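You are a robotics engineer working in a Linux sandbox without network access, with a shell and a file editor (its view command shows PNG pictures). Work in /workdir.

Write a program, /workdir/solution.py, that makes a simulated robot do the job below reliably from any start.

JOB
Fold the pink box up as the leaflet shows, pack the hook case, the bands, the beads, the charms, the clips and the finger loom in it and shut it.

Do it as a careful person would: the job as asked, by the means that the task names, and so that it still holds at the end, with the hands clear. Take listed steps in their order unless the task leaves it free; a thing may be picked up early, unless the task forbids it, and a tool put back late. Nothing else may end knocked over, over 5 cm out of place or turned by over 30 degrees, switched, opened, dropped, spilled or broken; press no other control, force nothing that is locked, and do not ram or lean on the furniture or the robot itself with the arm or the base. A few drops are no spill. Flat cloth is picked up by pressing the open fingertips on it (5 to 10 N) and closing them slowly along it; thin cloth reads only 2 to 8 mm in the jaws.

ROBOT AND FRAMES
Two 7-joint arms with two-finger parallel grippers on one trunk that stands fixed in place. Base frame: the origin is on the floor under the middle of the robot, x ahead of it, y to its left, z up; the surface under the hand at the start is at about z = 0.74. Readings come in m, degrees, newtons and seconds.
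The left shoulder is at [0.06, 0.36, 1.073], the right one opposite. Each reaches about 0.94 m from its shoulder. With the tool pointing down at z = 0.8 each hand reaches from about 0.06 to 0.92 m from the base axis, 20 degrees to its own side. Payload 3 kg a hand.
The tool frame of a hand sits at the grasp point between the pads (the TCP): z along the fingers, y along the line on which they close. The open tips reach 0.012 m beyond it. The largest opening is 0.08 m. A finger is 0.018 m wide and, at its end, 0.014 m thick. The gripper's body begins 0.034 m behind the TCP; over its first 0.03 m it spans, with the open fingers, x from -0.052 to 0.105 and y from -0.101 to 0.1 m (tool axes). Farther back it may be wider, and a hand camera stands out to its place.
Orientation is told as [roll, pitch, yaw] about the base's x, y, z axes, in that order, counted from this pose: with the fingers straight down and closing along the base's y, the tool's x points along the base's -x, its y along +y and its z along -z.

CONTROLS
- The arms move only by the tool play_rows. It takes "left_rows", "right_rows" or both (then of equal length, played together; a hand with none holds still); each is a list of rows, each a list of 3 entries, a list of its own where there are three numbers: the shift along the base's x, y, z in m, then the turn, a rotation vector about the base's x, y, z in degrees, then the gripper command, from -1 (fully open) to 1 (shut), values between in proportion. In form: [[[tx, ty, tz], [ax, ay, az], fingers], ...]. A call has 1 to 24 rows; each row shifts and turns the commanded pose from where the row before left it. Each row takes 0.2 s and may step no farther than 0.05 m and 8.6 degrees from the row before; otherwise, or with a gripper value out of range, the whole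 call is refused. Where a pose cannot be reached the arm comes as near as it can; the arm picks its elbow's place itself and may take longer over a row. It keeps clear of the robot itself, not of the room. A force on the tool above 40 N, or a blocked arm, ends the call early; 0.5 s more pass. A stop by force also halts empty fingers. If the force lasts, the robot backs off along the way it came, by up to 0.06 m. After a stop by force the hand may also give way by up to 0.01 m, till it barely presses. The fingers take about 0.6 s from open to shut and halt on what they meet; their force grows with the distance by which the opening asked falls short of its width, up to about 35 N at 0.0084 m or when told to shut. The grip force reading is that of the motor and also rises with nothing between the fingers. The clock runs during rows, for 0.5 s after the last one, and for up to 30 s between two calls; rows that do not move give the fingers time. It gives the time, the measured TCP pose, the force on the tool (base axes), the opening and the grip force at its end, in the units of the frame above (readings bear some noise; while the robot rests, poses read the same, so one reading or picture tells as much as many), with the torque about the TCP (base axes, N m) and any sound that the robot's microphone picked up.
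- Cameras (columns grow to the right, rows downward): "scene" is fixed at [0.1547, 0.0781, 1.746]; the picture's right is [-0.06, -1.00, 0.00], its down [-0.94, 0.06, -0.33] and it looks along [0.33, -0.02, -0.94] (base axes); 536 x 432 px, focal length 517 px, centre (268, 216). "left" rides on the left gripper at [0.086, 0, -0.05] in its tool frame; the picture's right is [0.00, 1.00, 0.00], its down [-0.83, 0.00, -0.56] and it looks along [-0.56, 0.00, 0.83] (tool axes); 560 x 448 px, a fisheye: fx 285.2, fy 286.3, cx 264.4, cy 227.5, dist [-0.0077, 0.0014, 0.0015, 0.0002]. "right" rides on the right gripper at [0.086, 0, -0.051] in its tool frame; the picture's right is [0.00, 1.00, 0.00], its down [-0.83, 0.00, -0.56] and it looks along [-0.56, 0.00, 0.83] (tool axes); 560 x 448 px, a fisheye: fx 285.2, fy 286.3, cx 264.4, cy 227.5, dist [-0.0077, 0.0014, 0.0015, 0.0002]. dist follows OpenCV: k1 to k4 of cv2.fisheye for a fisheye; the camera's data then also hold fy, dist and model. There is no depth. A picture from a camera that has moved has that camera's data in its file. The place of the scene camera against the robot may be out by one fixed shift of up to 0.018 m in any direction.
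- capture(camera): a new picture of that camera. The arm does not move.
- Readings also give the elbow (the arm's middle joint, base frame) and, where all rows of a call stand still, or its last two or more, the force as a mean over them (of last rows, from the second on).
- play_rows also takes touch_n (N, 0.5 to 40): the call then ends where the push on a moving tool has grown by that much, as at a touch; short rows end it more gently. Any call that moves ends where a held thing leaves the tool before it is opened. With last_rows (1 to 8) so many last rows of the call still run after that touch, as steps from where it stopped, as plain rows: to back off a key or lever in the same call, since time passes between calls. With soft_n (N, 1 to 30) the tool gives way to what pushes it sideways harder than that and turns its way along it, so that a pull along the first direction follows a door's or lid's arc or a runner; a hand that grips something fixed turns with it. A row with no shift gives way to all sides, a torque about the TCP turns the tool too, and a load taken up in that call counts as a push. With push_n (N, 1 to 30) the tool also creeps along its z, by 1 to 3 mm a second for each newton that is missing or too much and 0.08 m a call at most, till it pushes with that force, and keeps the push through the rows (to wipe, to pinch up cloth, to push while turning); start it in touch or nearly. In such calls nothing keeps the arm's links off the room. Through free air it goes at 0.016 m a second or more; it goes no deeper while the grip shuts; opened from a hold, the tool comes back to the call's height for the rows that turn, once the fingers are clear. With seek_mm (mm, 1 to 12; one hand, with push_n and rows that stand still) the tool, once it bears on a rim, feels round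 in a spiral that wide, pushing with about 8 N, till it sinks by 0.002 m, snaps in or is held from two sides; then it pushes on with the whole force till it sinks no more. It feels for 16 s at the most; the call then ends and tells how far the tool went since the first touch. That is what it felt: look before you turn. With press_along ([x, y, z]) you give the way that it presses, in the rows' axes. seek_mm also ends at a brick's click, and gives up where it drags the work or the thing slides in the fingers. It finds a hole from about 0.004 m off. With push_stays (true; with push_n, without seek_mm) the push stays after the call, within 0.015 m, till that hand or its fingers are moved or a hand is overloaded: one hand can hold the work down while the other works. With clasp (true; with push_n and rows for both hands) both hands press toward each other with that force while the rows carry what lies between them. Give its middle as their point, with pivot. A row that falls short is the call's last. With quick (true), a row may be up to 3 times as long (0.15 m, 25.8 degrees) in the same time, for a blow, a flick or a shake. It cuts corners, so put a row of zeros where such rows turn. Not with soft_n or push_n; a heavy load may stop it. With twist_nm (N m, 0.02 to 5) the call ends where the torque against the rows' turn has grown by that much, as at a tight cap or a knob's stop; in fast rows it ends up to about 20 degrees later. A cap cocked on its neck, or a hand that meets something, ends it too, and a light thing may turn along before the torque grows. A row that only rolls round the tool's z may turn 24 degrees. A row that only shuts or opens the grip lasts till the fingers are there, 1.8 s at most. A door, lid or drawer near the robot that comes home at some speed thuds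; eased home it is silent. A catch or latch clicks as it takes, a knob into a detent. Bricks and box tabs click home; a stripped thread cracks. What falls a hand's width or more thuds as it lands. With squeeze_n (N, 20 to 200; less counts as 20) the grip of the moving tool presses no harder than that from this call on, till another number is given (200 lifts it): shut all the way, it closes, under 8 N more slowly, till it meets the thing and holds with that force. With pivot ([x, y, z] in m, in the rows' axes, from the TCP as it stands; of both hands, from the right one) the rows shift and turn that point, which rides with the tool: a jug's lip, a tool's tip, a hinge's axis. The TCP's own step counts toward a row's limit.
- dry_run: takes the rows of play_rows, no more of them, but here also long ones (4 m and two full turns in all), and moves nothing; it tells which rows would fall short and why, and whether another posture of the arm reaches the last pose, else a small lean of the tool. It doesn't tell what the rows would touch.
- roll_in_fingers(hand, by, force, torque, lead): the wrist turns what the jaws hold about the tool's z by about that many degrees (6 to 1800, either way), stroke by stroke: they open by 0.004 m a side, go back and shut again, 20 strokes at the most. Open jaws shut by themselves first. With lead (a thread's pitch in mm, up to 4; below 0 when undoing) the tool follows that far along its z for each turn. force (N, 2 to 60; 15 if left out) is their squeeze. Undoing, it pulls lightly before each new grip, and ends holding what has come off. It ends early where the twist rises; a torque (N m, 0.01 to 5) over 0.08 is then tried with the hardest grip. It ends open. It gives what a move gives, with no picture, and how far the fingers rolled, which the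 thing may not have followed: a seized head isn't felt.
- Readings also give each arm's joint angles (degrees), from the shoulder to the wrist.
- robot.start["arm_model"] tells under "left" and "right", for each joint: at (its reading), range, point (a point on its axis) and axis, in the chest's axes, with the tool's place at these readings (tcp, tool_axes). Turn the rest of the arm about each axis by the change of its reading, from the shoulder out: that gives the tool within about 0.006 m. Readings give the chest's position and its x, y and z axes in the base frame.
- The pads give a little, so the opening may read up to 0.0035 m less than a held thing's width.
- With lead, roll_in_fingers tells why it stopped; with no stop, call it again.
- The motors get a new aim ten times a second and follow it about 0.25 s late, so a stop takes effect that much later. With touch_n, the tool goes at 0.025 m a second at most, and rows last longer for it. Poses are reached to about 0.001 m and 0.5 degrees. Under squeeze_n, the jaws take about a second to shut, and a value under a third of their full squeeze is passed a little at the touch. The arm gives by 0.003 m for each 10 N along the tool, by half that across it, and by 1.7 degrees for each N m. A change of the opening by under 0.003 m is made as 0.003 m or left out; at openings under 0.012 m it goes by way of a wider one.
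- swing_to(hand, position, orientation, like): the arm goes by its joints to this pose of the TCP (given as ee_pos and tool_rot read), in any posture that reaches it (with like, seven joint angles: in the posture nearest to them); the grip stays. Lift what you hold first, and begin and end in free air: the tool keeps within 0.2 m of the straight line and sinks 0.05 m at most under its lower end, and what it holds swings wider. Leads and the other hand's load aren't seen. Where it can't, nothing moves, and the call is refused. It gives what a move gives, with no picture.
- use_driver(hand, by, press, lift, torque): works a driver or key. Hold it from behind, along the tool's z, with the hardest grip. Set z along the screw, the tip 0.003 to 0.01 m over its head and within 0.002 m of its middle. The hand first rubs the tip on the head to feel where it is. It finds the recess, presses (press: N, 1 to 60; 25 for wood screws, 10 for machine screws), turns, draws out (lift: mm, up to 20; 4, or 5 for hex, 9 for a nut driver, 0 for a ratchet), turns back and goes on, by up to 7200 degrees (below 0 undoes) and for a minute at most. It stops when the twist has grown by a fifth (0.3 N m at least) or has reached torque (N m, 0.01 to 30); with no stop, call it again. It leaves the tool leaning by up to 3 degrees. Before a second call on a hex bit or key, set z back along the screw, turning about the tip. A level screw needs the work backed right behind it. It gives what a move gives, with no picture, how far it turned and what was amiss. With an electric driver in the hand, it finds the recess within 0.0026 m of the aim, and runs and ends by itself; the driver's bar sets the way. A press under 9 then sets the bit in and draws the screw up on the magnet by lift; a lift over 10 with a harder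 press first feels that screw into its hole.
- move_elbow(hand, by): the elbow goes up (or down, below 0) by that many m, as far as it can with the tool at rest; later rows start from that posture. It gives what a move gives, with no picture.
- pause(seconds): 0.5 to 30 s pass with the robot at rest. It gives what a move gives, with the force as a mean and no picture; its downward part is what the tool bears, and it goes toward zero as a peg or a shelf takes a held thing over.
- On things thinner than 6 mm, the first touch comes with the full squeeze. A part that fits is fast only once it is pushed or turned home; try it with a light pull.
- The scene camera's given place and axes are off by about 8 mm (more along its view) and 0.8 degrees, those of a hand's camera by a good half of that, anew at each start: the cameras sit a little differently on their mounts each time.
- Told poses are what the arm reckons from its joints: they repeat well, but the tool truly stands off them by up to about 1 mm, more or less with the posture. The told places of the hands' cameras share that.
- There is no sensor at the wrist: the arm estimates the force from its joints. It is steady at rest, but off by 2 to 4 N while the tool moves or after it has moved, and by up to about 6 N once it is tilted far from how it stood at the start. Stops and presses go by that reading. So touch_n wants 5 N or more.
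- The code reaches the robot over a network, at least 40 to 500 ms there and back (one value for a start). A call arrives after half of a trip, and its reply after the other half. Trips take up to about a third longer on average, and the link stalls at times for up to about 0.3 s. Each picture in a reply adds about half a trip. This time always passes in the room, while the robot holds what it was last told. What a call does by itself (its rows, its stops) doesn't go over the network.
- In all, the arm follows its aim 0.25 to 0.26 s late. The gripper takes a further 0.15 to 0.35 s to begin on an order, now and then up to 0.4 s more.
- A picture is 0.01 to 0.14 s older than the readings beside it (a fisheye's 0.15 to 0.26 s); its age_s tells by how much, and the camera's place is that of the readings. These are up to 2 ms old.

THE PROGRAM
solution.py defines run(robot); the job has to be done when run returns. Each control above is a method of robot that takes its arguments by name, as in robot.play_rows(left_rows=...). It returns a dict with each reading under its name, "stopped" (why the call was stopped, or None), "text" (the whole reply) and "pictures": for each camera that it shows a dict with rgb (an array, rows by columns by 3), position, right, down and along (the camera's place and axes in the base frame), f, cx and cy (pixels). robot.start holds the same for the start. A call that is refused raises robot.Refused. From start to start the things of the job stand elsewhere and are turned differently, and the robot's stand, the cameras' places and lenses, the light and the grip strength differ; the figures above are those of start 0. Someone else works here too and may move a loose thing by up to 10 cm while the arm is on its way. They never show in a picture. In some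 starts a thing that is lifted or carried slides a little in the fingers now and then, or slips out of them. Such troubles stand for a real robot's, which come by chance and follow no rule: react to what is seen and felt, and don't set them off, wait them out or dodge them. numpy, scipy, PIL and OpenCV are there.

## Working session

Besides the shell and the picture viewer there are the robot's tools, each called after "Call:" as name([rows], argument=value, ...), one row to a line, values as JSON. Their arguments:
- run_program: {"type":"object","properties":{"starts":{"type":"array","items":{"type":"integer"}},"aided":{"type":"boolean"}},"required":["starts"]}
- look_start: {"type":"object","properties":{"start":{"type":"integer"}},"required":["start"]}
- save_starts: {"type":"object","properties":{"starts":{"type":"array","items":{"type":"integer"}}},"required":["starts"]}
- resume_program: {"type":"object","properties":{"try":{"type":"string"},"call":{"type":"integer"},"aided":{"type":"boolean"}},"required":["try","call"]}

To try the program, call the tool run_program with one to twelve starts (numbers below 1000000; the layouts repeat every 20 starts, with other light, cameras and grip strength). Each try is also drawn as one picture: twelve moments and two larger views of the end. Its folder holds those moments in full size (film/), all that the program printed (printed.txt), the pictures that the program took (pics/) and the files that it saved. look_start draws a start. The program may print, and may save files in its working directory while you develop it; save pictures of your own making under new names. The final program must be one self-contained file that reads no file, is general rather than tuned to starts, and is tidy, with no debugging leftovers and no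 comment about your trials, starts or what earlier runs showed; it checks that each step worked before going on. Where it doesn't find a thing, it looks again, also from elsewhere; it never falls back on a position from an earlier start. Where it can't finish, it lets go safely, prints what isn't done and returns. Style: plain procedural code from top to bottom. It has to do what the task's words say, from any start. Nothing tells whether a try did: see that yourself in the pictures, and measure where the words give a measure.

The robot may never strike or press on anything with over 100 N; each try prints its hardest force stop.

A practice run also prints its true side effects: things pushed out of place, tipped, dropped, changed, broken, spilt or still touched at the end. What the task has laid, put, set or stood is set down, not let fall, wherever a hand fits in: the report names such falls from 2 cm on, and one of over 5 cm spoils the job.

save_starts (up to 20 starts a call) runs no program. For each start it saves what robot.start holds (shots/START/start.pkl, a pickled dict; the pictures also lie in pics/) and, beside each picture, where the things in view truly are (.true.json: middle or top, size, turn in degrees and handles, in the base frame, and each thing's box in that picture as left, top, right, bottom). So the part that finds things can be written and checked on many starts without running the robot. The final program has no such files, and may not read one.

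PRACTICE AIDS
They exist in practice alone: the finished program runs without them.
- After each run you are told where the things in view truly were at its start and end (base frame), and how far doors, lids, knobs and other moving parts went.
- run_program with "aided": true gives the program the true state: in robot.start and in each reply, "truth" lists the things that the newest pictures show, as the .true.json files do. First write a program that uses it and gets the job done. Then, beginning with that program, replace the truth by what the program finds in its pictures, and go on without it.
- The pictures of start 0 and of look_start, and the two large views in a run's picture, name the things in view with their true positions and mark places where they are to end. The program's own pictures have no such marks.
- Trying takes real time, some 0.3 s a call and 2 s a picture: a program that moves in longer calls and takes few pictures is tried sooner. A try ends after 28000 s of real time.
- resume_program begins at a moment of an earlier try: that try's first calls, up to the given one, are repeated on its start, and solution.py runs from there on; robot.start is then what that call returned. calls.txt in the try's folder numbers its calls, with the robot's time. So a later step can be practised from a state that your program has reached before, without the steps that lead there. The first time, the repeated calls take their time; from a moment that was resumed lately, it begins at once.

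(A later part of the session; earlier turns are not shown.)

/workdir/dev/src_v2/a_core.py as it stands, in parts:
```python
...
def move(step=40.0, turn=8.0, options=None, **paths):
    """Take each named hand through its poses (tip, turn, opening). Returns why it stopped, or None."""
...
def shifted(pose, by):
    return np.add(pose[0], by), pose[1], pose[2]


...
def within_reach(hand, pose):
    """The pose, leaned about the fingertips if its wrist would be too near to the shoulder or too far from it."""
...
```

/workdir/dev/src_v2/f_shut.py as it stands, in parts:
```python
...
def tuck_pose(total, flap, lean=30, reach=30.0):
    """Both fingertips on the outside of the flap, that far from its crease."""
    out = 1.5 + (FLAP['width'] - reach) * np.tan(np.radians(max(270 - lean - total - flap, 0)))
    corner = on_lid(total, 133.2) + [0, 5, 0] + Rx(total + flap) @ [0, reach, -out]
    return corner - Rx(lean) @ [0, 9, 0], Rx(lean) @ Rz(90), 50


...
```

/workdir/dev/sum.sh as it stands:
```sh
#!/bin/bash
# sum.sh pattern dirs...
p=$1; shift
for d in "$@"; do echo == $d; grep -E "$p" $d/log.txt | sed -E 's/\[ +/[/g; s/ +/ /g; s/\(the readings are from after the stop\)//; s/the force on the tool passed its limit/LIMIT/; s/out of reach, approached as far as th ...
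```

```bash
cd /workdir; cat src/f_shut.py; dev/sum.sh "PRINT|END|MOVED|TILT|SHIFTED|passed its limit|out of reach" runs/099_start455 runs/099_start495 runs/099_start475
```

```text
# ---------------------------------------------------------------- shutting

def slide_tray(goal):
    """Take the tray by its front wall to that pose."""
    travel(front=(np.array([0, -68.0, 33]), np.eye(3), 34))
    grip('front', 0, dict(squeeze_n=20))
    held = aimed('front')
    S['pose'] = goal.copy()
    set_frame(*goal, S['mirror'])
    move(step=20, turn=3, front=[held])
    grip('front', 34)


def crease_wing(panel, height):
    """Bend a wing right over, down to that height above the lid, so that it comes to rest just past upright."""
    pin_beside(panel)
    hand, lean = panel['hand'], panel['lean']
    if S['angles'].get(panel['name'], 0) < 25:
        panel = raise_edge(panel, 100)
    else:
        first = S['angles'][panel['name']] - 15
        travel(**{hand: push_pose(panel, first, lean, 7, -8)})
        move(step=7, **{hand: [push_pose(panel, a, lean, 7, 3) for a in sweep(first, 100)]})
    flat = panel_pose(panel, [-17, 0, height], [9, 0, 0], Ry(lean))
    move(step=7, **{hand: [push_pose(panel, a, lean, 7, 3) for a in sweep(100, 140)] + [shifted(flat, [0, 0, 5]), flat]})
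    wait(2.5)
    move(step=10, **{hand: [shifted(flat, [0, 0, 8])] + [push_pose(panel, a, lean, 7) for a in sweep(135, 80, 14)]})


def crease_flap():
    """Bend the flap no farther than upright, so that it will spring against the front wall and hold the lid."""
    retire('lid')
    hold_down('front', 0, 145, Rx(18) @ Rz(90), 28)
    ease_off([raise_edge(FLAP, 92)], 92, [FLAP['lean']])


def fold_lid_edges():
    goal = np.array([working_distance(440, 145, 102), -115 * S['mirror'], 0])
    for _ in tries('the tray cannot be slid into place'):
        if clear_way(goal):
            look()
        attempt(slide_tray, goal)
        look()
        if np.all(np.abs(S['pose'] - goal) < [20, 20, 8]):
            break
    for panel, height in (FAR_WING, 5.5), (NEAR_WING, 5):
        for again in tries(f"the {panel['name']} does not stay upright"):
            clear_way()
            attempt(crease_wing, panel, max(height - 2 * again, 0))
            S['angles'][panel['name']] = 90
            look(panel['name'])
            if S['angles'][panel['name']] > 86:
                break
    for _ in tries('the flap is not folded'):
        clear_way()
        attempt(crease_flap)
        S['angles']['flap'] = 44
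        look('flap')
        if S['angles']['flap'] > 30:
            break


def on_lid(total, along, out=0.0):
    """A point on the lid's outside, when the lid stands at that angle to the table and the back wall has gone first."""
    return np.array([0, 71.6, 1.5]) + Rx(min(0.87 * total, 90)) @ [0, 46.8, 0] + Rx(total) @ [0, along, -out]


def flap_pose(total, flap, lean=30):
    """Both fingers behind the flap, which stands at that angle to the lid."""
    _, y, z = on_lid(total, 133.2)
    tip, tilt, _ = push_pose(dict(FLAP, at=(0, y)), total + flap, lean, np.interp(total + flap, [45, 62], [12, 22]))
    return tip + [0, 0, z - 1.5], tilt, 50


def lid_pose(total, along, lean):
    """Open jaws, their one finger on the lid's outside and the other behind it."""
    out = 1.5 + 14 * max(sin(total + lean - 180), 0) + (133.2 - along) * max(-cos(total + lean), 0) * (total + lean < 90)
    return on_lid(total, along, out) + Rx(-lean) @ [0, 54, 0], Rx(-lean), 80


def straddle_pose(total):
    """Open jaws, one finger behind the back wall and the other on top of the lid."""
    back, hinge, along = np.array([0, 74.5, 42.0]), on_lid(total, 0, 1.5), Rx(total)[:, 1]
    ahead = (back - hinge) @ along
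    top = hinge + along * (ahead + np.sqrt(ahead ** 2 + 80 ** 2 - (back - hinge) @ (back - hinge)))
    return (back + top) / 2, Rx(-np.degrees(np.arcsin((top - back)[2] / 80))), 80


def tuck_pose(total, flap, lean=30, reach=30.0):
    """Both fingertips on the outside of the flap, that far from its crease."""
    out = 1.5 + (FLAP['width'] - reach) * np.tan(np.radians(max(270 - lean - total - flap, 0)))
    corner = on_lid(total, 133.2) + [0, 5, 0] + Rx(total + flap) @ [0, reach, -out]
    return corner - Rx(lean) @ [0, 9, 0], Rx(lean) @ Rz(90), 50


def hold_tray():
    top = np.array([0, -73, 58.0]), Rx(35) @ Rz(90), 60
    travel(front=top)
    move(step=3, front=[raised(top, 42)])


def raise_back():
    """Lift the lid by its flap until the back wall stands, and let it spring back part of the way."""
    hold_tray()
    travel(lid=shifted(flap_pose(0, 40), [0, 12, 0]))
    move(step=5, lid=[flap_pose(0, 45), flap_pose(2, 62)])
    move(step=14, lid=[flap_pose(t, 62) for t in sweep(2, 108)])
    wait(2)
    move(step=14, lid=[flap_pose(t, np.interp(t, [45, 105], [45, 60])) for t in sweep(108, 40)])
    move(step=20, lid=[shifted(aimed('lid'), [0, 25, 0])])


def lower_lid():
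    """Bring the lid over the tray, until the hand that holds the tray has to make way for it."""
    first = lid_pose(30, 118, 40)
    move(step=20, lid=[shifted(first, [0, 25, 25]), first])
    move(step=14, lid=[lid_pose(t, 118, 38) for t in sweep(30, 117)])
    move(step=10, lid=[lid_pose(120, 88, 40), lid_pose(134, 88, 45)])
    move(step=5, front=[raised(aimed('front'), 56)])
    away = shifted(aimed('front'), [0, -10, 8])
    move(step=14, front=[away, shifted(away, [0, -55, 5]), shifted(away, [0, -80, 50])],
         lid=[lid_pose(134, 88, 45), straddle_pose(142), straddle_pose(150)])


def tuck_flap(farther):
    """Push the flap in behind the front wall while the lid goes down, and press the lid home. Tells if it went."""
    move(step=20, front=[shifted(tuck_pose(150, 30), [0, -6, z]) for z in (30, 12)])
    resync(S['arm']['front'])
    for total, flap in (150, 45), (150, 58), (151, 72), (153, 86), (155, 96), (158, 98), (161, 98), (162, 98):
        move(step=4, front=[shifted(tuck_pose(total, flap), [0, farther, 0])], lid=[straddle_pose(total - 1)])
    blocked = move(step=3, options=dict(touch_n=12), lid=[straddle_pose(165), straddle_pose(169)])
    move(step=4, front=[shifted(aimed('front'), [0, -16, 5]), shifted(aimed('front'), [0, -60, 15])])
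    blocked = blocked or move(step=4, options=dict(touch_n=20), lid=[straddle_pose(t) for t in (173, 177, 182)])
    return not blocked or where('lid')[0][2] < straddle_pose(174)[0][2]


def close_lid():
    lower_lid()
    for again in tries('the flap does not go in behind the front wall'):
        move(step=4, lid=[straddle_pose(150)])
        if tuck_flap(1.5 * again):
            break
    wait(3)
    move(step=3, lid=[shifted(aimed('lid'), [0, 4, 20])])


def is_shut():
    """Look at the box from both ends and from the side, where a gaping lid shows best."""
    views = pictures(front=over(0, -150, 190, 90), lid=over(0, 200, 190, -90))
    views += pictures(front=over(-110, -20, 130, 0), lid=rest_pose('lid'))[:1]
    S['angles'].update({'back wall': 87, 'lid': 93, 'flap': 86})
    pose = fit_box(views, S['pose'], S['angles'], reaches=(12, 6, 3))[0]
    _, angles, share = fit_box(views, pose, S['angles'], ['lid'], (5, 2))
    seen(pose, angles, share, ['lid'])  #DEV
    return share > 0.5 and abs(angles['lid'] - 93) < 6


def shut():
    for _ in tries('the back wall is not raised'):
        attempt(raise_back)
        angle = search_angle([photograph(S['arm']['front'])], S['pose'], S['angles'], 'back wall', SWINGS['wall'])
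        log('BACK', angle)  #DEV
        if angle > 22:
            break
        look('flap')
    for _ in tries('the lid does not stay shut', 3):
        attempt(close_lid)
        if is_shut():
            return
        S['angles'].update({'back wall': 52, 'lid': 48, 'flap': 60})
        look('lid', 'back wall', 'flap')
        hold_tray()
== runs/099_start455
[23] THING clips err [0.1 0.7] 0 floor 0 SHIFTED [-24.1 -52.4]
[237] rock_home<roll_front f[0.8 -68.7 6.9] F[2 1 2] g9 ['heard: click, click', 'stopped in row 7 (right hand): LIMIT at 40 N 
[238] attempt<fold_front l[-0.9 165.3 18.9] F[-3 -1 1] g72 f[1.6 -68.4 21.6] F[0 0 -4] g9 MOVED pink box [0. 0. 14.] fafrea=90 nefrea=90 frwa=90 wato=80 inwa=100 |[1 0 16] -0 1
[239] travel<lock_front f[1. -64.9 75.5] F[2 1 0] g60 MOVED pink box [0. -7. -15.] fafrea=90 nefrea=90 frwa=90 wato=80 inwa=99 |[1 -7 1] 1 0
[435] tuck_flap<close_lid f[-0.2 -144.3 121.3] F[2 1 -1] g52 ["right hand OOR: row 2 (row 2: the arm would meet the robot's body; short by 0.017 m and 1.0 degrees)"] bawa=90 li=54 |[-1 -10 1] 0 0
PRINT The box is folded, packed and shut.
END t=790 fasi=89 nesi=89 fafrea=90 nefrea=90 fabaea=90 nebaea=89 frwa=89 wato=89 inwa=90 bawa=87 li=92 fawi=91 newi=94 fl=87
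== runs/099_start495
[261] travel<catch_edge l[133.1 198.3 28. ] F[0 0 1] g20 MOVED leaflet [6. 2. 0.] |[0 -1 2] 0 0
[435] tuck_flap<close_lid f[1.5 -161.9 113.6] F[0 0 -1] g52 ["right hand OOR: row 1 (row 1: the arm would meet the robot's body; short by 0.016 m and 1.0 degrees)"] bawa=91 li=55 |[-1 -7 1] 0 0
PRINT The box is folded, packed and shut.
END t=834 fasi=89 nesi=90 fafrea=90 nefrea=90 fabaea=90 nebaea=90 frwa=89 wato=88 inwa=91 bawa=87 li=93 fawi=93 newi=94 fl=87
== runs/099_start475
[19] close_on<attempt f[-50. -195.1 21.4] F[-1 0 2] g56 ["right hand OOR: row 3 (row 3: the arm would meet the robot's body; short by 0.005 m and 2.0 degrees)"] |[54 98 1] -6 0
[251] travel<catch_edge l[132.1 198.1 27.8] F[0 -2 2] g20 MOVED leaflet [5. 2. 0.] |[0 0 2] -0 0
PRINT The box is folded, packed and shut.
END t=797 fasi=90 nesi=90 fafrea=90 nefrea=90 fabaea=90 nebaea=90 frwa=89 wato=85 inwa=94 bawa=88 li=94 fawi=91 newi=92 fl=85
```

```bash
cd /workdir; for s in 455 495 475; do echo == $s; grep -E "tuck_flap|lower_lid|close_lid" runs/099_start$s/log.txt | sed -E 's/\[ +/[/g; s/ +/ /g' | cut -c1-200; done; ls runs/099_start455; cat runs/099_start455/printed.txt | tail -5
```

```text
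== 455
[429] lower_lid<close_lid l[2.1 258. 46.2] F[-5 -3 2] g80 li=4 |[-1 0 1] 0 0
[430] lower_lid<close_lid l[2.1 61.9 122. ] F[-2 -3 3] g80 li=26 |[-1 0 2] 0 0
[431] lower_lid<close_lid l[2. 50.3 75.2] F[-4 -4 1] g80 bawa=91 li=43 |[-1 0 2] 0 0
[432] lower_lid<close_lid f[0.2 -72.1 55.2] F[1 3 -2] g60 bawa=91 li=42 |[0 -1 1] 0 0
[433] lower_lid<close_lid f[0.1 -161.9 113. ] F[2 3 -3] g60 l[2.4 41.5 65.6] F[-2 -3 2] g80 bawa=91 li=55 |[-1 -8 1] 0 0
[434] close_lid<attempt l[2.3 41.3 65.5] F[-3 -3 1] g80 bawa=90 li=55 |[-1 -8 1] 0 0
[435] tuck_flap<close_lid f[-0.2 -144.3 121.3] F[2 1 -1] g52 ["right hand out of reach, approached as far as the arm can: row 2 (row 2: the arm would meet the robot's body; short by 0.017 m and 1.0 de
[436] tuck_flap<close_lid f[-0.3 -81.5 111.4] F[0 -8 -4] g49 l[2.8 44. 69.6] F[-3 6 10] g80 bawa=90 li=49 fl=65 |[-1 -10 1] 0 0
[437] tuck_flap<close_lid f[-0.1 -78.6 102.1] F[1 -2 -1] g49 l[2.9 43.3 69.1] F[-2 4 8] g80 bawa=90 li=50 fl=77 |[-1 -10 1] 0 0
[438] tuck_flap<close_lid f[-0.1 -75. 90.3] F[1 -1 -1] g49 l[2.8 41.7 67.4] F[-3 1 7] g80 bawa=90 li=52 fl=90 |[-1 -10 1] 0 0
[439] tuck_flap<close_lid f[-0.7 -68.6 79.5] F[0 -3 -1] g49 l[2.8 40.6 65.9] F[-3 -1 7] g80 bawa=90 li=55 fl=105 |[-1 -10 1] 0 0
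[440] tuck_flap<close_lid f[-0.6 -64.6 71.8] F[1 0 -1] g49 l[2.6 39.7 64.1] F[-2 -1 6] g80 bawa=90 li=58 fl=113 |[-1 -10 1] 0 0
[441] tuck_flap<close_lid f[-0.6 -65.4 64.9] F[0 -1 0] g49 l[2.5 38.6 62.8] F[-1 0 6] g80 bawa=90 li=61 fl=115 |[-1 -10 1] 0 0
[442] tuck_flap<close_lid f[-0.7 -65.9 57.9] F[2 0 -2] g49 l[2.3 37.9 61.2] F[-2 -1 7] g80 bawa=90 li=65 fl=115 |[-1 -10 1] 0 0
[443] tuck_flap<close_lid f[-0.3 -66.3 55.8] F[2 1 -2] g49 l[2.6 37.1 60.7] F[-1 1 5] g80 bawa=90 li=65 fl=116 |[-1 -10 1] 0 0
[444] tuck_flap<close_lid l[2.5 35.3 54.9] F[-3 0 6] g80 bawa=90 li=75 fl=131 |[-1 -11 1] 0 0
[445] tuck_flap<close_lid f[-0.4 -126.3 70.7] F[-1 3 -2] g49 bawa=89 li=77 fl=96 |[-1 -11 1] 0 0
[446] tuck_flap<close_lid l[2. 34.4 46.2] F[-2 1 5] g80 bawa=89 li=92 fl=88 |[-1 -12 1] 0 0
[447] wait<close_lid bawa=89 li=92 fl=88 |[-1 -12 1] 0 0
[448] close_lid<attempt l[2.3 37.9 65.7] F[-2 0 2] g80 fabaea=90 bawa=87 li=92 fl=87 |[-1 -12 1] 0 0
== 495
[429] lower_lid<close_lid l[-1.8 259.4 45.1] F[-1 1 1] g80 li=4 |[0 -1 1] -1 0
[430] lower_lid<close_lid l[-1.4 63.9 120.8] F[0 1 1] g80 li=25 |[0 -1 2] 0 0
[431] lower_lid<close_lid l[-2.2 51.2 74.9] F[1 2 1] g80 bawa=91 li=42 |[0 -1 2] 0 0
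[432] lower_lid<close_lid f[1.5 -74.2 54.8] F[-1 0 -1] g60 bawa=91 li=42 |[0 -3 1] 0 0
[433] lower_lid<close_lid f[1.1 -164.5 112.7] F[0 0 -1] g60 l[-2.1 42.8 65. ] F[0 2 2] g80 bawa=91 li=55 |[-1 -7 1] 0 0
[434] close_lid<attempt l[-2.1 42.7 65. ] F[0 2 2] g80 bawa=91 li=55 |[-1 -7 1] 0 0
[435] tuck_flap<close_lid f[1.5 -161.9 113.6] F[0 0 -1] g52 ["right hand out of reach, approached as far as the arm can: row 1 (row 1: the arm would meet the robot's body; short by 0.016 m and 1.0 deg
[436] tuck_flap<close_lid f[1.4 -80.2 112. ] F[-1 -14 -5] g52 l[-1.8 45.3 68.7] F[-2 15 12] g79 bawa=91 li=50 fl=62 |[-1 -9 1] 0 0
[437] tuck_flap<close_lid f[1.3 -77.5 102.3] F[-1 -9 -4] g52 l[-1.7 44.3 67.9] F[-1 10 9] g79 bawa=91 li=50 fl=75 |[-1 -9 1] 0 0
[438] tuck_flap<close_lid f[1. -73.3 90.8] F[-1 -6 -4] g52 l[-1.7 43. 67.2] F[-1 7 8] g80 bawa=91 li=52 fl=90 |[-1 -10 1] 0 0
[439] tuck_flap<close_lid f[0.9 -66.7 79.4] F[-1 -4 -4] g52 l[-1.8 41.6 65.6] F[0 4 6] g80 bawa=90 li=55 fl=106 |[-1 -10 1] 0 0
[440] tuck_flap<close_lid f[0.7 -63.1 72. ] F[0 -3 -3] g52 l[-1.9 40.6 63.9] F[-2 4 6] g80 bawa=90 li=58 fl=114 |[-1 -10 1] 0 0
[441] tuck_flap<close_lid f[0.8 -63.1 64.7] F[0 -2 -3] g52 l[-1.8 39.6 62.4] F[-2 2 6] g80 bawa=90 li=61 fl=116 |[-1 -10 1] 0 0
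[442] tuck_flap<close_lid f[0.7 -63. 57.9] F[0 -3 -3] g52 l[-2.1 38.8 61. ] F[-1 2 7] g80 bawa=90 li=65 fl=118 |[-1 -10 1] 0 0
[443] tuck_flap<close_lid f[0.8 -63.5 55.7] F[-1 -3 -4] g52 l[-1.9 38.7 60.4] F[-1 1 8] g80 bawa=90 li=66 fl=118 |[-1 -10 1] 0 0
[444] tuck_flap<close_lid l[-1.9 37.3 54.2] F[-2 4 6] g80 bawa=89 li=77 fl=133 |[-1 -10 1] 0 0
[445] tuck_flap<close_lid f[1.1 -124.3 71.2] F[0 1 -1] g52 bawa=88 li=79 fl=95 |[-1 -10 1] 0 0
[446] tuck_flap<close_lid l[-2.1 34.7 45.4] F[0 0 5] g80 bawa=90 li=92 fl=88 |[-1 -10 1] 0 0
[447] wait<close_lid bawa=90 li=92 fl=88 |[-1 -10 1] 0 0
[448] close_lid<attempt l[-2.1 39.6 64.5] F[-1 0 1] g80 fabaea=90 nebaea=90 bawa=87 li=93 fl=87 |[-1 -10 1] 0 0
== 475
[419] lower_lid<close_lid l[-0.8 257.2 44.1] F[2 -3 3] g80 li=5 |[1 0 1] -0 0
[420] lower_lid<close_lid l[-1.2 61.6 119.7] F[2 -3 3] g80 li=26 |[1 0 2] -0 0
[421] lower_lid<close_lid l[-1.5 49.4 74. ] F[0 0 6] g80 bawa=91 li=44 |[1 0 2] -0 0
[422] lower_lid<close_lid f[-2.2 -73. 54.7] F[1 1 0] g60 bawa=91 li=43 |[1 -1 1] -0 0
[423] lower_lid<close_lid f[-3.2 -162.4 112. ] F[-2 0 1] g60 l[-1.1 41.2 64. ] F[-1 0 5] g80 bawa=91 li=57 |[0 -6 1] -0 0
[424] close_lid<attempt l[-1.1 40.9 63.9] F[-1 -1 5] g80 bawa=91 li=57 |[0 -7 1] -0 0
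[425] tuck_flap<close_lid f[-2. -82.3 136.1] F[0 0 0] g49 bawa=91 li=56 |[0 -9 1] -0 0
[426] tuck_flap<close_lid f[-0.6 -78.1 111.9] F[0 0 1] g49 l[-1.3 41.2 63.9] F[0 -2 2] g80 bawa=90 li=56 fl=57 |[0 -9 1] -0 0
[427] tuck_flap<close_lid f[-0.2 -76.2 102.4] F[-3 -1 3] g49 l[-1.1 41.2 63.9] F[0 -2 2] g80 bawa=90 li=59 fl=61 |[1 -5 1] -0 0
[428] tuck_flap<close_lid f[0.1 -72.8 91. ] F[-1 -1 2] g49 l[-1.1 41.6 64. ] F[0 0 2] g80 bawa=90 li=64 fl=65 |[0 1 1] 1 0
[429] tuck_flap<close_lid f[-0.1 -67. 79.1] F[0 -4 2] g49 l[-0.9 40.6 62.9] F[0 1 1] g80 bawa=90 li=66 fl=89 |[1 1 1] -0 0
[430] tuck_flap<close_lid f[-0.1 -63.9 71.9] F[-1 -3 3] g49 l[-1.1 39.5 62.5] F[0 2 2] g80 bawa=89 li=65 fl=102 |[0 1 2] -0 0
[431] tuck_flap<close_lid f[-0.5 -64.3 64.7] F[0 -4 0] g49 l[-1.3 38.7 61.1] F[-1 2 4] g80 bawa=90 li=68 fl=103 |[0 1 1] -0 0
[432] tuck_flap<close_lid f[-0.1 -65.3 57.8] F[1 -3 3] g49 l[-1.2 38.3 58.9] F[-3 -1 4] g80 bawa=89 li=71 fl=102 |[0 1 1] -0 0
[433] tuck_flap<close_lid f[-0.3 -64.6 55.2] F[-1 -2 3] g49 l[-0.9 37.8 58.2] F[-1 -1 3] g80 bawa=90 li=72 fl=105 |[0 1 1] -0 0
[434] tuck_flap<close_lid l[-0.8 36.6 53.2] F[2 3 4] g80 bawa=89 li=80 fl=102 |[0 1 1] -0 0
[435] tuck_flap<close_lid f[-0. -124.9 69.5] F[-1 1 1] g49 fabaea=90 nebaea=89 bawa=86 li=83 fl=92 |[0 -2 1] -0 0
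[436] tuck_flap<close_lid l[-1.4 34.1 45.6] F[1 0 2] g80 bawa=88 li=94 fl=86 |[0 -3 1] -0 0
[437] wait<close_lid bawa=88 li=94 |[0 -3 1] -0 0
[438] close_lid<attempt l[-0.8 38.8 65.1] F[1 -3 0] g80 fabaea=90 nebaea=90 bawa=88 li=94 fl=85 |[0 -3 1] -0 0
calls.txt
film
film.png
joints.txt
log.txt
pics
printed.txt
solution.py
state1.json
state2.json
state3.json
state4.json
state5.json
state6.json
state7.json
Trying again: a hand ran into something.
The box is folded, packed and shut.
```

```bash
cd /workdir; cat src/c_fold.py
```

```text
# ---------------------------------------------------------------- folding

# at: the crease; way: outward from it; roll, lean: the folding hand's; pin: the other hand's x, y and lean
FAR_SIDE = dict(name='far side', at=(81.4, 0), way=0, width=47.1, hand='front', roll=0, lean=24, pin=(-55, 0, -25))
NEAR_SIDE = dict(name='near side', at=(-81.4, 0), way=180, width=47.1, hand='lid', roll=180, lean=15, pin=(35, 0, 22))
FAR_WING = dict(name='far wing', at=(77.2, 198), way=0, width=38.6, hand='lid', roll=0, lean=24, pin=(-55, 198, -25))
NEAR_WING = dict(name='near wing', at=(-77.2, 198), way=180, width=38.6, hand='lid', roll=180, lean=18, pin=(45, 172, 22))
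FRONT = dict(name='front wall', at=(0, -71.6), way=-90, width=99.7, hand='front', roll=180, lean=12)
FLAP = dict(name='flap', at=(0, 251.6), way=90, width=38.1, hand='lid', roll=180, lean=28)
STRIDE = 20.0


def panel_pose(panel, contact, corner, tilt):
    """The pose that brings a point of the fingers to a point given from the panel's crease (x outward)."""
    way = Rz(panel['way'])
    tip = np.array([*panel['at'], 1.5]) + way @ (np.asarray(contact) - tilt @ np.asarray(corner))
    return tip, way @ tilt @ Rz(panel['roll']), STRIDE


def edge_pose(panel, angle, lean, roll, yaw, finger, depth, squeeze):
    """One finger's outer corner on the upper rim of the panel's edge, depth mm above the finger's end."""
    across = finger * (STRIDE / 2 + 14)
    contact = Ry(-angle) @ [panel['width'] - squeeze, across, 1.5]
    return panel_pose(panel, contact, [-9, across, depth], Ry(lean) @ Rx(roll) @ Rz(yaw))


def push_pose(panel, angle, lean, depth=9.0, squeeze=0.0):
    """Both fingers against the outside of the panel when it stands at that angle."""
    if angle + lean < 90:
        contact, corner = [panel['width'] - squeeze, 0, -1.5], [-9, 0, depth]
    else:
        contact, corner = [panel['width'] - depth, 0, -1.5 - 18 * max(sin(angle + lean - 180), 0)], [-9, 0, 0]
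    return panel_pose(panel, Ry(-angle) @ contact, corner, Ry(lean))


def sweep(first, last, each=8.0):
    return np.linspace(first, last, int(abs(last - first) / each) + 2)


def catch_edge(panel, deeper):
    """Get the fingers below a flat panel's edge: one drags the edge up, the other steps down beside it."""
    hand, out = panel['hand'], Rz(panel['way'])[:, 0]
    up = np.degrees(7.0 / panel['width'])
    lean = -max(up, 6)
    start = edge_pose(panel, 0, -5, -1, 6, 1, 4, -5)
    travel(**{hand: shifted(start, [0, 0, 7])})
    free = force(hand)[2]
    move(step=2.5, **{hand: [start]})
    sink = [0, 0, max(force(hand)[2] - free - 3, 0) / 2 - np.clip(where(hand)[0][2] - 0.6, 0, 3) - deeper]
    move(**{hand: [shifted(start, sink)]})
    free, squeeze = force(hand) @ out, 7.0
    for _ in range(4):
        move(step=3, **{hand: [shifted(edge_pose(panel, 0, -5, -1, 6, 1, 4, squeeze), sink)]})
        push = force(hand) @ out - free
        if push > 10:
            break
        squeeze += (13 - push) / 2
    lift = 0.0
    for _ in range(3):
        move(step=2, turn=3, **{hand: [shifted(edge_pose(panel, up, lean, -1, 6, 1, 4, squeeze), [0, 0, lift])]})
        off = where(hand)[0] - edge_pose(panel, up, lean, -1, 6, 1, 4, 0)[0]
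        push = force(hand) @ out - free
        if push < 2.5:
            return None
        if push > 9 and off[2] > -0.5:
            break
        squeeze += max(12 - push, 0) / 2
        lift += max(0.7 - off[2], 0)
    found = dict(panel, at=tuple(panel['at'] + (off @ out) * out[:2]))
    squeeze += off @ out
    roll = np.degrees((5.3 + off[2]) / (STRIDE + 28))
    steps = [edge_pose(found, up, lean, roll, 6, 1, 4, squeeze), edge_pose(found, up, lean, roll, 0, 1, 4, squeeze),
             edge_pose(found, up, lean, roll, -6, -1, 10.1 + off[2], squeeze),
             edge_pose(found, up * 1.6, 0, 0, -6, -1, 10.1 + off[2], squeeze), push_pose(found, up * 2.4, 5, 7, squeeze)]
    move(step=2.5, turn=4, **{hand: [shifted(pose, [0, 0, lift]) for pose in steps]})
    return found if force(hand) @ out - free > 4 else None


def raise_edge(panel, angle):
    """Bring a flat panel up to that angle, the hand leaning out more as it goes. Notes where the card has slid."""
    hand, lean = panel['hand'], panel['lean']
    for deeper in (0, 1):
        found = catch_edge(panel, deeper)
        if found:
            first = np.degrees(21 / panel['width'])
            move(step=7, **{hand: [push_pose(found, a, np.interp(a, [30, 100], [5, lean]), 7, 3)
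                                   for a in sweep(first, angle)]})
            resync(S['arm'][hand])
            return found
        move(step=6, **{hand: [shifted(aimed(hand), Rz(panel['way']) @ [20, 0, 0])]})
    raise Trouble(f"the {panel['name']} would not come up from the table")


def ease_off(panels, angle, leans):
    """Let the panels spring back under the fingers."""
    back = sweep(angle, 0.45 * angle, 14)
    move(step=14, **{p['hand']: [push_pose(p, a, lean, 9, -3) for a in back] + [push_pose(p, back[-1], lean, 9, -14)]
                     for p, lean in zip(panels, leans)})


def pin_beside(panel):
    """Pin the card next to a side or a wing with the hand that is not to fold it."""
    x, y, lean = panel['pin']
    retire(panel['hand'])
    hold_down(other(panel['hand']), x, y, Ry(lean))


def start_side(panel):
    pin_beside(panel)
    raise_edge(panel, 105)
    ease_off([panel], 105, [panel['lean']])


def squeeze_sides(angle):
    """Bend both sides well past upright, each hand backing the other."""
    travel(**{p['hand']: push_pose(p, 45, 0, 9, -10) for p in (FAR_SIDE, NEAR_SIDE)})
    move(step=7, **{p['hand']: [push_pose(p, a, np.interp(a, [75, 120], [0, lean])) for a in sweep(45, angle)]
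                    for p, lean in ((FAR_SIDE, 30), (NEAR_SIDE, 16))})
    wait(6)
    ease_off([FAR_SIDE, NEAR_SIDE], angle, [30, 16])


def straighten_sides():
    sides = FAR_SIDE, NEAR_SIDE
    travel(**{p['hand']: push_pose(p, 70, 12, 9, -8) for p in sides})
    move(step=6, **{p['hand']: [push_pose(p, a, 12) for a in (72, 83, 95, 95)] + [push_pose(p, 72, 12)] for p in sides})


def ear_pose(side, end, angle, reach=41.0, gap=30.0):
    """The outer fingertip low against the outside of an ear that is folded in by that angle."""
    along = np.array([-side * sin(angle), end * cos(angle), 0])
    outward = np.array([side * cos(angle), end * sin(angle), 0])
    clear = 1.5 + np.abs(outward) @ [7, 9, 0]
    finger = np.array([side * 84.0, end * 68.4, np.interp(angle, [0, 90], [9, 16])]) + reach * along + clear * outward
    tilt = Ry(side * np.interp(angle, [70, 120, 160], [11, 0, -9]))
    return finger - tilt @ [side * (gap / 2 + 7), 0, 0], tilt @ Rz(-end * 90), gap


def fold_ears(end, sides, angle):
    """Fold ears at the front (end -1) or the back (end 1) while the other hand pins the card."""
    hand = 'front' if end < 0 else 'lid'
    hold_down(other(hand), 0, -end * 150, Rx(end * 10) @ Rz(end * 90), 22)
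    for side in sides:
        travel(**{hand: ear_pose(side, end, -20)})
        move(step=12, **{hand: [ear_pose(side, end, a) for a in sweep(-20, angle, 12)]})
        wait(2.5)
        move(step=16, **{hand: [ear_pose(side, end, a) for a in sweep(angle, 0.4 * angle, 18)]})


def wall_top(front):
    """Where the front wall's upper crease is (y, z) when the wall stands at that angle."""
    return -71.6 - 47.2 * cos(front), 1.5 + 47.2 * sin(front)


def over_pose(found, front, total, lean):
    """Both fingers on the inner wall, a little above the wall's top."""
    y, z = wall_top(front)
    rest = dict(found, at=(0, y + found['at'][1] + 71.6), width=51.2)
    return shifted(push_pose(rest, total, lean, 20), [0, 0, z - 1.5])


def raise_front():
    """Raise the front wall and bend its top over the ears."""
    hold_down('lid', 0, 30, Rx(-8) @ Rz(-90), 24, 40)
    found = raise_edge(FRONT, 80)
    move(step=7, front=[over_pose(found, 78, 78, 15)])
    move(step=7, front=[over_pose(found, np.interp(a, [78, 110], [78, 90]), a, np.interp(a, [78, 130, 165], [15, 25, 15]))
                        for a in sweep(85, 166)])
    wait(2)
    move(step=12, front=[over_pose(found, *at, 20) for at in ((78, 140), (66, 116), (54, 92), (42, 75))])


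def roll_pose(hinge, angle, reach, lean, gap):
    """Jaws across the front wall, the inner fingertip on a panel that points at that angle from its hinge (y, z)."""
    along, outward = np.array([0, -cos(angle), sin(angle)]), np.array([0, -sin(angle), -cos(angle)])
    across = Rx(lean)[:, 1]
    pad = np.array([0, *hinge]) + reach * along + (1.5 + max(-14 * across @ outward, 0)) * outward
    return pad - gap / 2 * across, Rx(lean), gap


def clamp_pose(z, lean, gap):
    """The outer fingertip against the upright front wall, the inner one at height z."""
    across = Rx(lean)[:, 1]
    return np.array([0, -73.5, z - gap * across[2]]) + gap / 2 * across, Rx(lean), gap


def rock_home():
    """Bear down on the pinched wall and rock the hand, so that the pads walk the tabs down into their slots."""
    free = force('front')[2]

    def bearing(newtons):
        return shifted(aimed('front'), [0, 0, (force('front')[2] - free - newtons) / 2.8])

    for angle in (0, 4, 6, 6, 7, 7, 7, 7):
        tip, tilt, _ = bearing(24)
        move(step=2, turn=2, front=[(tip, Ry(a) @ tilt, 0) for a in (angle, -angle, 0)])
        if 'click' in S['heard']:
            break
    move(step=3, front=[bearing(0)])


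def roll_front():
    """Sweep the inner wall down over the front ears, pressing close to its crease, and pinch it upright."""
    hold_down('lid', 0, 165, Rx(-8) @ Rz(-90), 14)
    front = S['angles']['front wall']
    total = front + S['angles']['wall top'] + S['angles'].get('inner wall', 0)
    path = [roll_pose(wall_top(wall), a, np.interp(a, [100, 160], [35, 24]), 30, 43)
            for wall, a in np.linspace((front - 4, total - 3), (87.5, 160), 12)]
    travel(front=shifted(path[0], [0, -10, 0]), z=110)
    move(step=7, front=path)
    move(step=2, turn=2, front=[roll_pose(wall_top(90), *at, 43) for at in ((168, 24, 30), (176, 26, 30), (184, 29, 30), (192, 32, 28))]
         + [clamp_pose(36, 14, 40), clamp_pose(31, 8, 39)])
    wait(2)
    move(step=2, front=[clamp_pose(*at) for at in ((24, 2, 38), (16, 0, 34), (10, 0, 30))])
    for z, squeeze in (9.5, 20), (12, 30), (12, 35):
        resync(S['arm']['front'])
        move(step=1.5, front=[clamp_pose(z, 0, gap) for gap in (25, 20, 15)])
        move(step=1, options=dict(squeeze_n=squeeze), front=[(*clamp_pose(z, 0, 10)[:2], 0)])
        grip('front', 0)
        if opening('front') < 11:
            rock_home()
        grip('front', max(opening('front') + 8, 25))
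        if 'click' in S['heard']:
            break


def lock_front():
    """Press on the wall's top, so that the tabs click into their slots."""
    top = np.array([0, -65, 56.0]), Rz(90), 60
    travel(front=top)
    move(step=3, options=dict(touch_n=28), front=[raised(top, 38)])


def attempt(action, *args, **named):
    """Do something that may fail. The next look tells how far it got."""
    try:
        return action(*args, **named)
    except Trouble as trouble:
        print(f'Trying again: {trouble}.')
        move(step=3.5, **{hand: [shifted(aimed(hand), [0, 0, 15])] for hand in S['arm']})
        return None


def tries(what, count=4):
    """Counts the tries at a step, and gives up after the last."""
    yield from range(count)
    raise Trouble(what)


def fold_sides():
    for panel in (FAR_SIDE, NEAR_SIDE):
        for _ in tries(f"the {panel['name']} is not raised"):
            if np.any(np.abs(S['pose'] - S['place']) > [25, 30, 8]):
                place_blank()
            clear_way()
            attempt(start_side, panel)
            look('far side', 'near side')
            if S['angles'][panel['name']] > 35:
                break
    for again in tries('the sides do not stay up'):
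        attempt(squeeze_sides, 153 + 4 * again)
        S['angles'].update({'far side': 87, 'near side': 87})
        look('far side', 'near side')
        if min(S['angles']['far side'], S['angles']['near side']) > 78:
            break


def fold_all_ears():
    for end, name, angle in ((1, ' back ear', 162), (-1, ' front ear', 146)):
        ears = {1: 'far' + name, -1: 'near' + name}
        left = list(ears)
        for again in tries(f'a{name} is not folded in'):
            attempt(fold_ears, end, left, angle + 4 * again)
            look('far side', 'near side', *ears.values())
            left = [side for side in ears if S['angles'][ears[side]] < 74]
            if not left:
                break
    for _ in tries('the sides are not upright'):
        attempt(straighten_sides)
        look('far side', 'near side')
        if min(S['angles']['far side'], S['angles']['near side']) > 81:
            break


def fold_front():
    for _ in tries('the front wall is not raised'):
        clear_way()
        attempt(raise_front)
        S['angles'].update({'front wall': 50, 'wall top': 31})
        look('front wall', 'wall top')
        if S['angles']['front wall'] > 35 and S['angles']['wall top'] > 12:
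            break
    S['heard'] = ''
    for _ in tries('the tabs have not clicked home'):
        attempt(roll_front)
        attempt(lock_front)
        if 'click' in S['heard']:
            break
        S['angles'].update({'front wall': 53, 'wall top': 53, 'inner wall': 58})
        look('inner wall', 'wall top', 'front wall')
    S['angles'].update({name: 90 for name in PANELS if 'front' in name or 'side' in name}, **{'wall top': 88, 'inner wall': 92})
    look('far back ear', 'near back ear')
```

```bash
cd /workdir; python3 - <<'P'
s=open('src/f_shut.py').read()
s=s.replace("""    move(step=14, front=[away, shifted(away, [0, -55, 5]), shifted(away, [0, -80, 50])],
""","""    move(step=14, front=[away, shifted(away, [0, -55, 5]), within_reach('front', shifted(away, [0, -80, 50]))],
""")
s=s.replace("""    move(step=20, front=[shifted(tuck_pose(150, 30), [0, -6, z]) for z in (30, 12)])
""","""    above = shifted(tuck_pose(150, 30), [0, -6, 12])
    move(step=20, front=[within_reach('front', shifted(above, [0, 0, 18])), above])
""")
open('src/f_shut.py','w').write(s)
P
cat dev/mk.sh; dev/mk.sh 099_start495/state7 7; cat runs/099_start495/state7.json | head -c 600
```

```text
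#!/bin/bash
# mk.sh [statefile] [last step] ; extra code on stdin
cd /workdir; cat src/[a-x]_*.py src/y_dev.py > solution.py
if [ -n "$1" ] && [ "$1" != - ]; then echo "RESUME=json.loads('''$(cat runs/$1.json)''')" >> solution.py; python3 -c "import json;print('resume at call',json.load(open('runs/$1.json'))['call'])"; fi
[ -n "$2" ] && echo "LAST=$2" >> solution.py
[ -n "$3" ] && cat "$3" >> solution.py
python3 -m py_compile solution.py; rm -rf __pycache__
resume at call 416
{"step": 7, "call": 416, "S": {"mount": {"left": [0.14263431254722395, -1.8226630792766465, 3.226819635544164, 0.41970282507689505, 0.19375781651186866, 0.3399661505957588], "right": [0.21853477162222365, -1.3290659067350348, 3.4640772708107006, 0.5607332001666174, -0.1900498033486134, -0.22949625204807764]}, "things": {"hook case": [395.43648368288405, -62.899597697801305, 178.4880351379596, 3.0], "finger loom": [424.99223260458314, -91.40266681997902, 177.37206134678263, 3.0], "clips": [350.18970381172977, -94.26506842332849, 295.2384011110343, 3.0], "bands": [338.3724047142563, -141.3186541
```

Call:
resume_program(try="099_start495", call=416, aided=true)

```text
start 495: the program ran to its end; ended at 829 s after 40 calls; force stops 0; side effects: none; picture: runs/100_start495/film.png
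truly, at the start (base frame, m): pink box middle [0.394, 0.063, 0.741], turned -6.0 degrees; hook case middle [0.468, -0.212, 0.748], turned -88.0 degrees; pink box inside top [0.394, 0.065, 0.743], turned -6.0 degrees; bands middle [0.602, 0.307, 0.75], turned -42.0 degrees; beads middle [0.294, 0.354, 0.75], turned 80.0 degrees; charms middle [0.26, 0.234, 0.75], turned 178.0 degrees; clips middle [0.291, -0.231, 0.748], turned 111.0 degrees; finger loom middle [0.401, -0.372, 0.751], turned 142.0 degrees; pink box right lid wing middle [0.508, 0.24, 0.741], turned to 0.0 degrees (shut 90.0, open 0.0); pink box lid middle [0.413, 0.247, 0.741], turned to -0.0 degrees (shut 90.0, open 0.0); pink box right back ear middle [0.508, 0.146, 0.741], turned to 0.0 degrees (shut 90.0, open 0.0); pink box back wall middle [0.404, 0.158, 0.741], turned to -0.0 degrees (shut 90.0, open 0.0); pink box lid flap middle [0.422, 0.332, 0.741], turned to 0.0 degrees (shut 90.0, open 0.0); leaflet middle [0.679, -0.02, 0.873], turned -106.0 degrees; pink box left lid wing middle [0.319, 0.26, 0.741], turned to 0.0 degrees (shut 90.0, open 0.0); pink box left back ear middle [0.299, 0.168, 0.741], turned to 0.0 degrees (shut 90.0, open 0.0)
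truly, at the end (base frame, m): pink box middle [0.386, -0.112, 0.741], turned 0.0 degrees; pink box inside top [0.386, -0.11, 0.743], turned 0.0 degrees; pink box wall top middle [0.385, -0.181, 0.789], turned to 87.8 degrees (shut 90.0, open 0.0); pink box front wall middle [0.385, -0.184, 0.765], turned to 89.4 degrees (shut 90.0, open 0.0); pink box inner wall middle [0.385, -0.177, 0.766], turned to 91.3 degrees (shut 90.0, open 0.0); pink box lid flap middle [0.385, -0.172, 0.767], turned to 85.9 degrees (shut 90.0, open 0.0); pink box right side middle [0.468, -0.112, 0.765], turned to 89.4 degrees (shut 90.0, open 0.0); pink box right lid wing middle [0.462, -0.108, 0.769], turned to 92.4 degrees (shut 90.0, open 0.0); pink box lid middle [0.386, -0.105, 0.787], turned to 93.8 degrees (shut 90.0, open 0.0); pink box left lid wing middle [0.31, -0.107, 0.769], turned to 92.9 degrees (shut 90.0, open 0.0); pink box left side middle [0.304, -0.111, 0.765], turned to 89.4 degrees (shut 90.0, open 0.0); pink box back wall middle [0.386, -0.039, 0.765], turned to 87.4 degrees (shut 90.0, open 0.0); leaflet middle [0.685, -0.018, 0.873], turned -105.0 degrees
truly, parts that move: pink box right lid wing turns from 90 (shut) to 0 (open) degrees: 0 at the start, 0 to 164.1 on the way, 92.4 at the end; pink box lid turns from 90 (shut) to 0 (open) degrees: -0 at the start, -0.1 to 93.8 on the way, 93.8 at the end; pink box right back ear turns from 90 (shut) to 0 (open) degrees: 0 at the start, -27.8 to 160.4 on the way, 89.5 at the end; pink box back wall turns from 90 (shut) to 0 (open) degrees: -0 at the start, -0.2 to 90.6 on the way, 87.4 at the end; pink box lid flap turns from 90 (shut) to 0 (open) degrees: 0 at the start, 0 to 103 on the way, 85.9 at the end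; pink box left lid wing turns from 90 (shut) to 0 (open) degrees: 0 at the start, 0 to 165 on the way, 92.9 at the end; pink box left back ear turns from 90 (shut) to 0 (open) degrees: 0 at the start, -20.2 to 161.4 on the way, 89.5 at the end; pink box right side turns from 90 (shut) to 0 (open) degrees: -0 at the start, -0 to 147.9 on the way, 89.4 at the end
The box is folded, packed and shut.
```

```bash
cd /workdir; dev/final.sh; cp solution.py dev/sol_v3.py; rm -rf dev/src_v3; cp -r src dev/src_v3; grep -nE "DEV|log\(|trace\(|truth|open\(" solution.py
```

```text
lines 1578 unused ['run']
longest 136 3
433:            change = np.diff(np.log(sample(view['rgb'], line) + 10), axis=1)[:, 0]
490:        total[2:-2] += seen * contrast(np.log(far / near))
614:        light = np.log(from_above([view], 0).sum(2) + 30)
```

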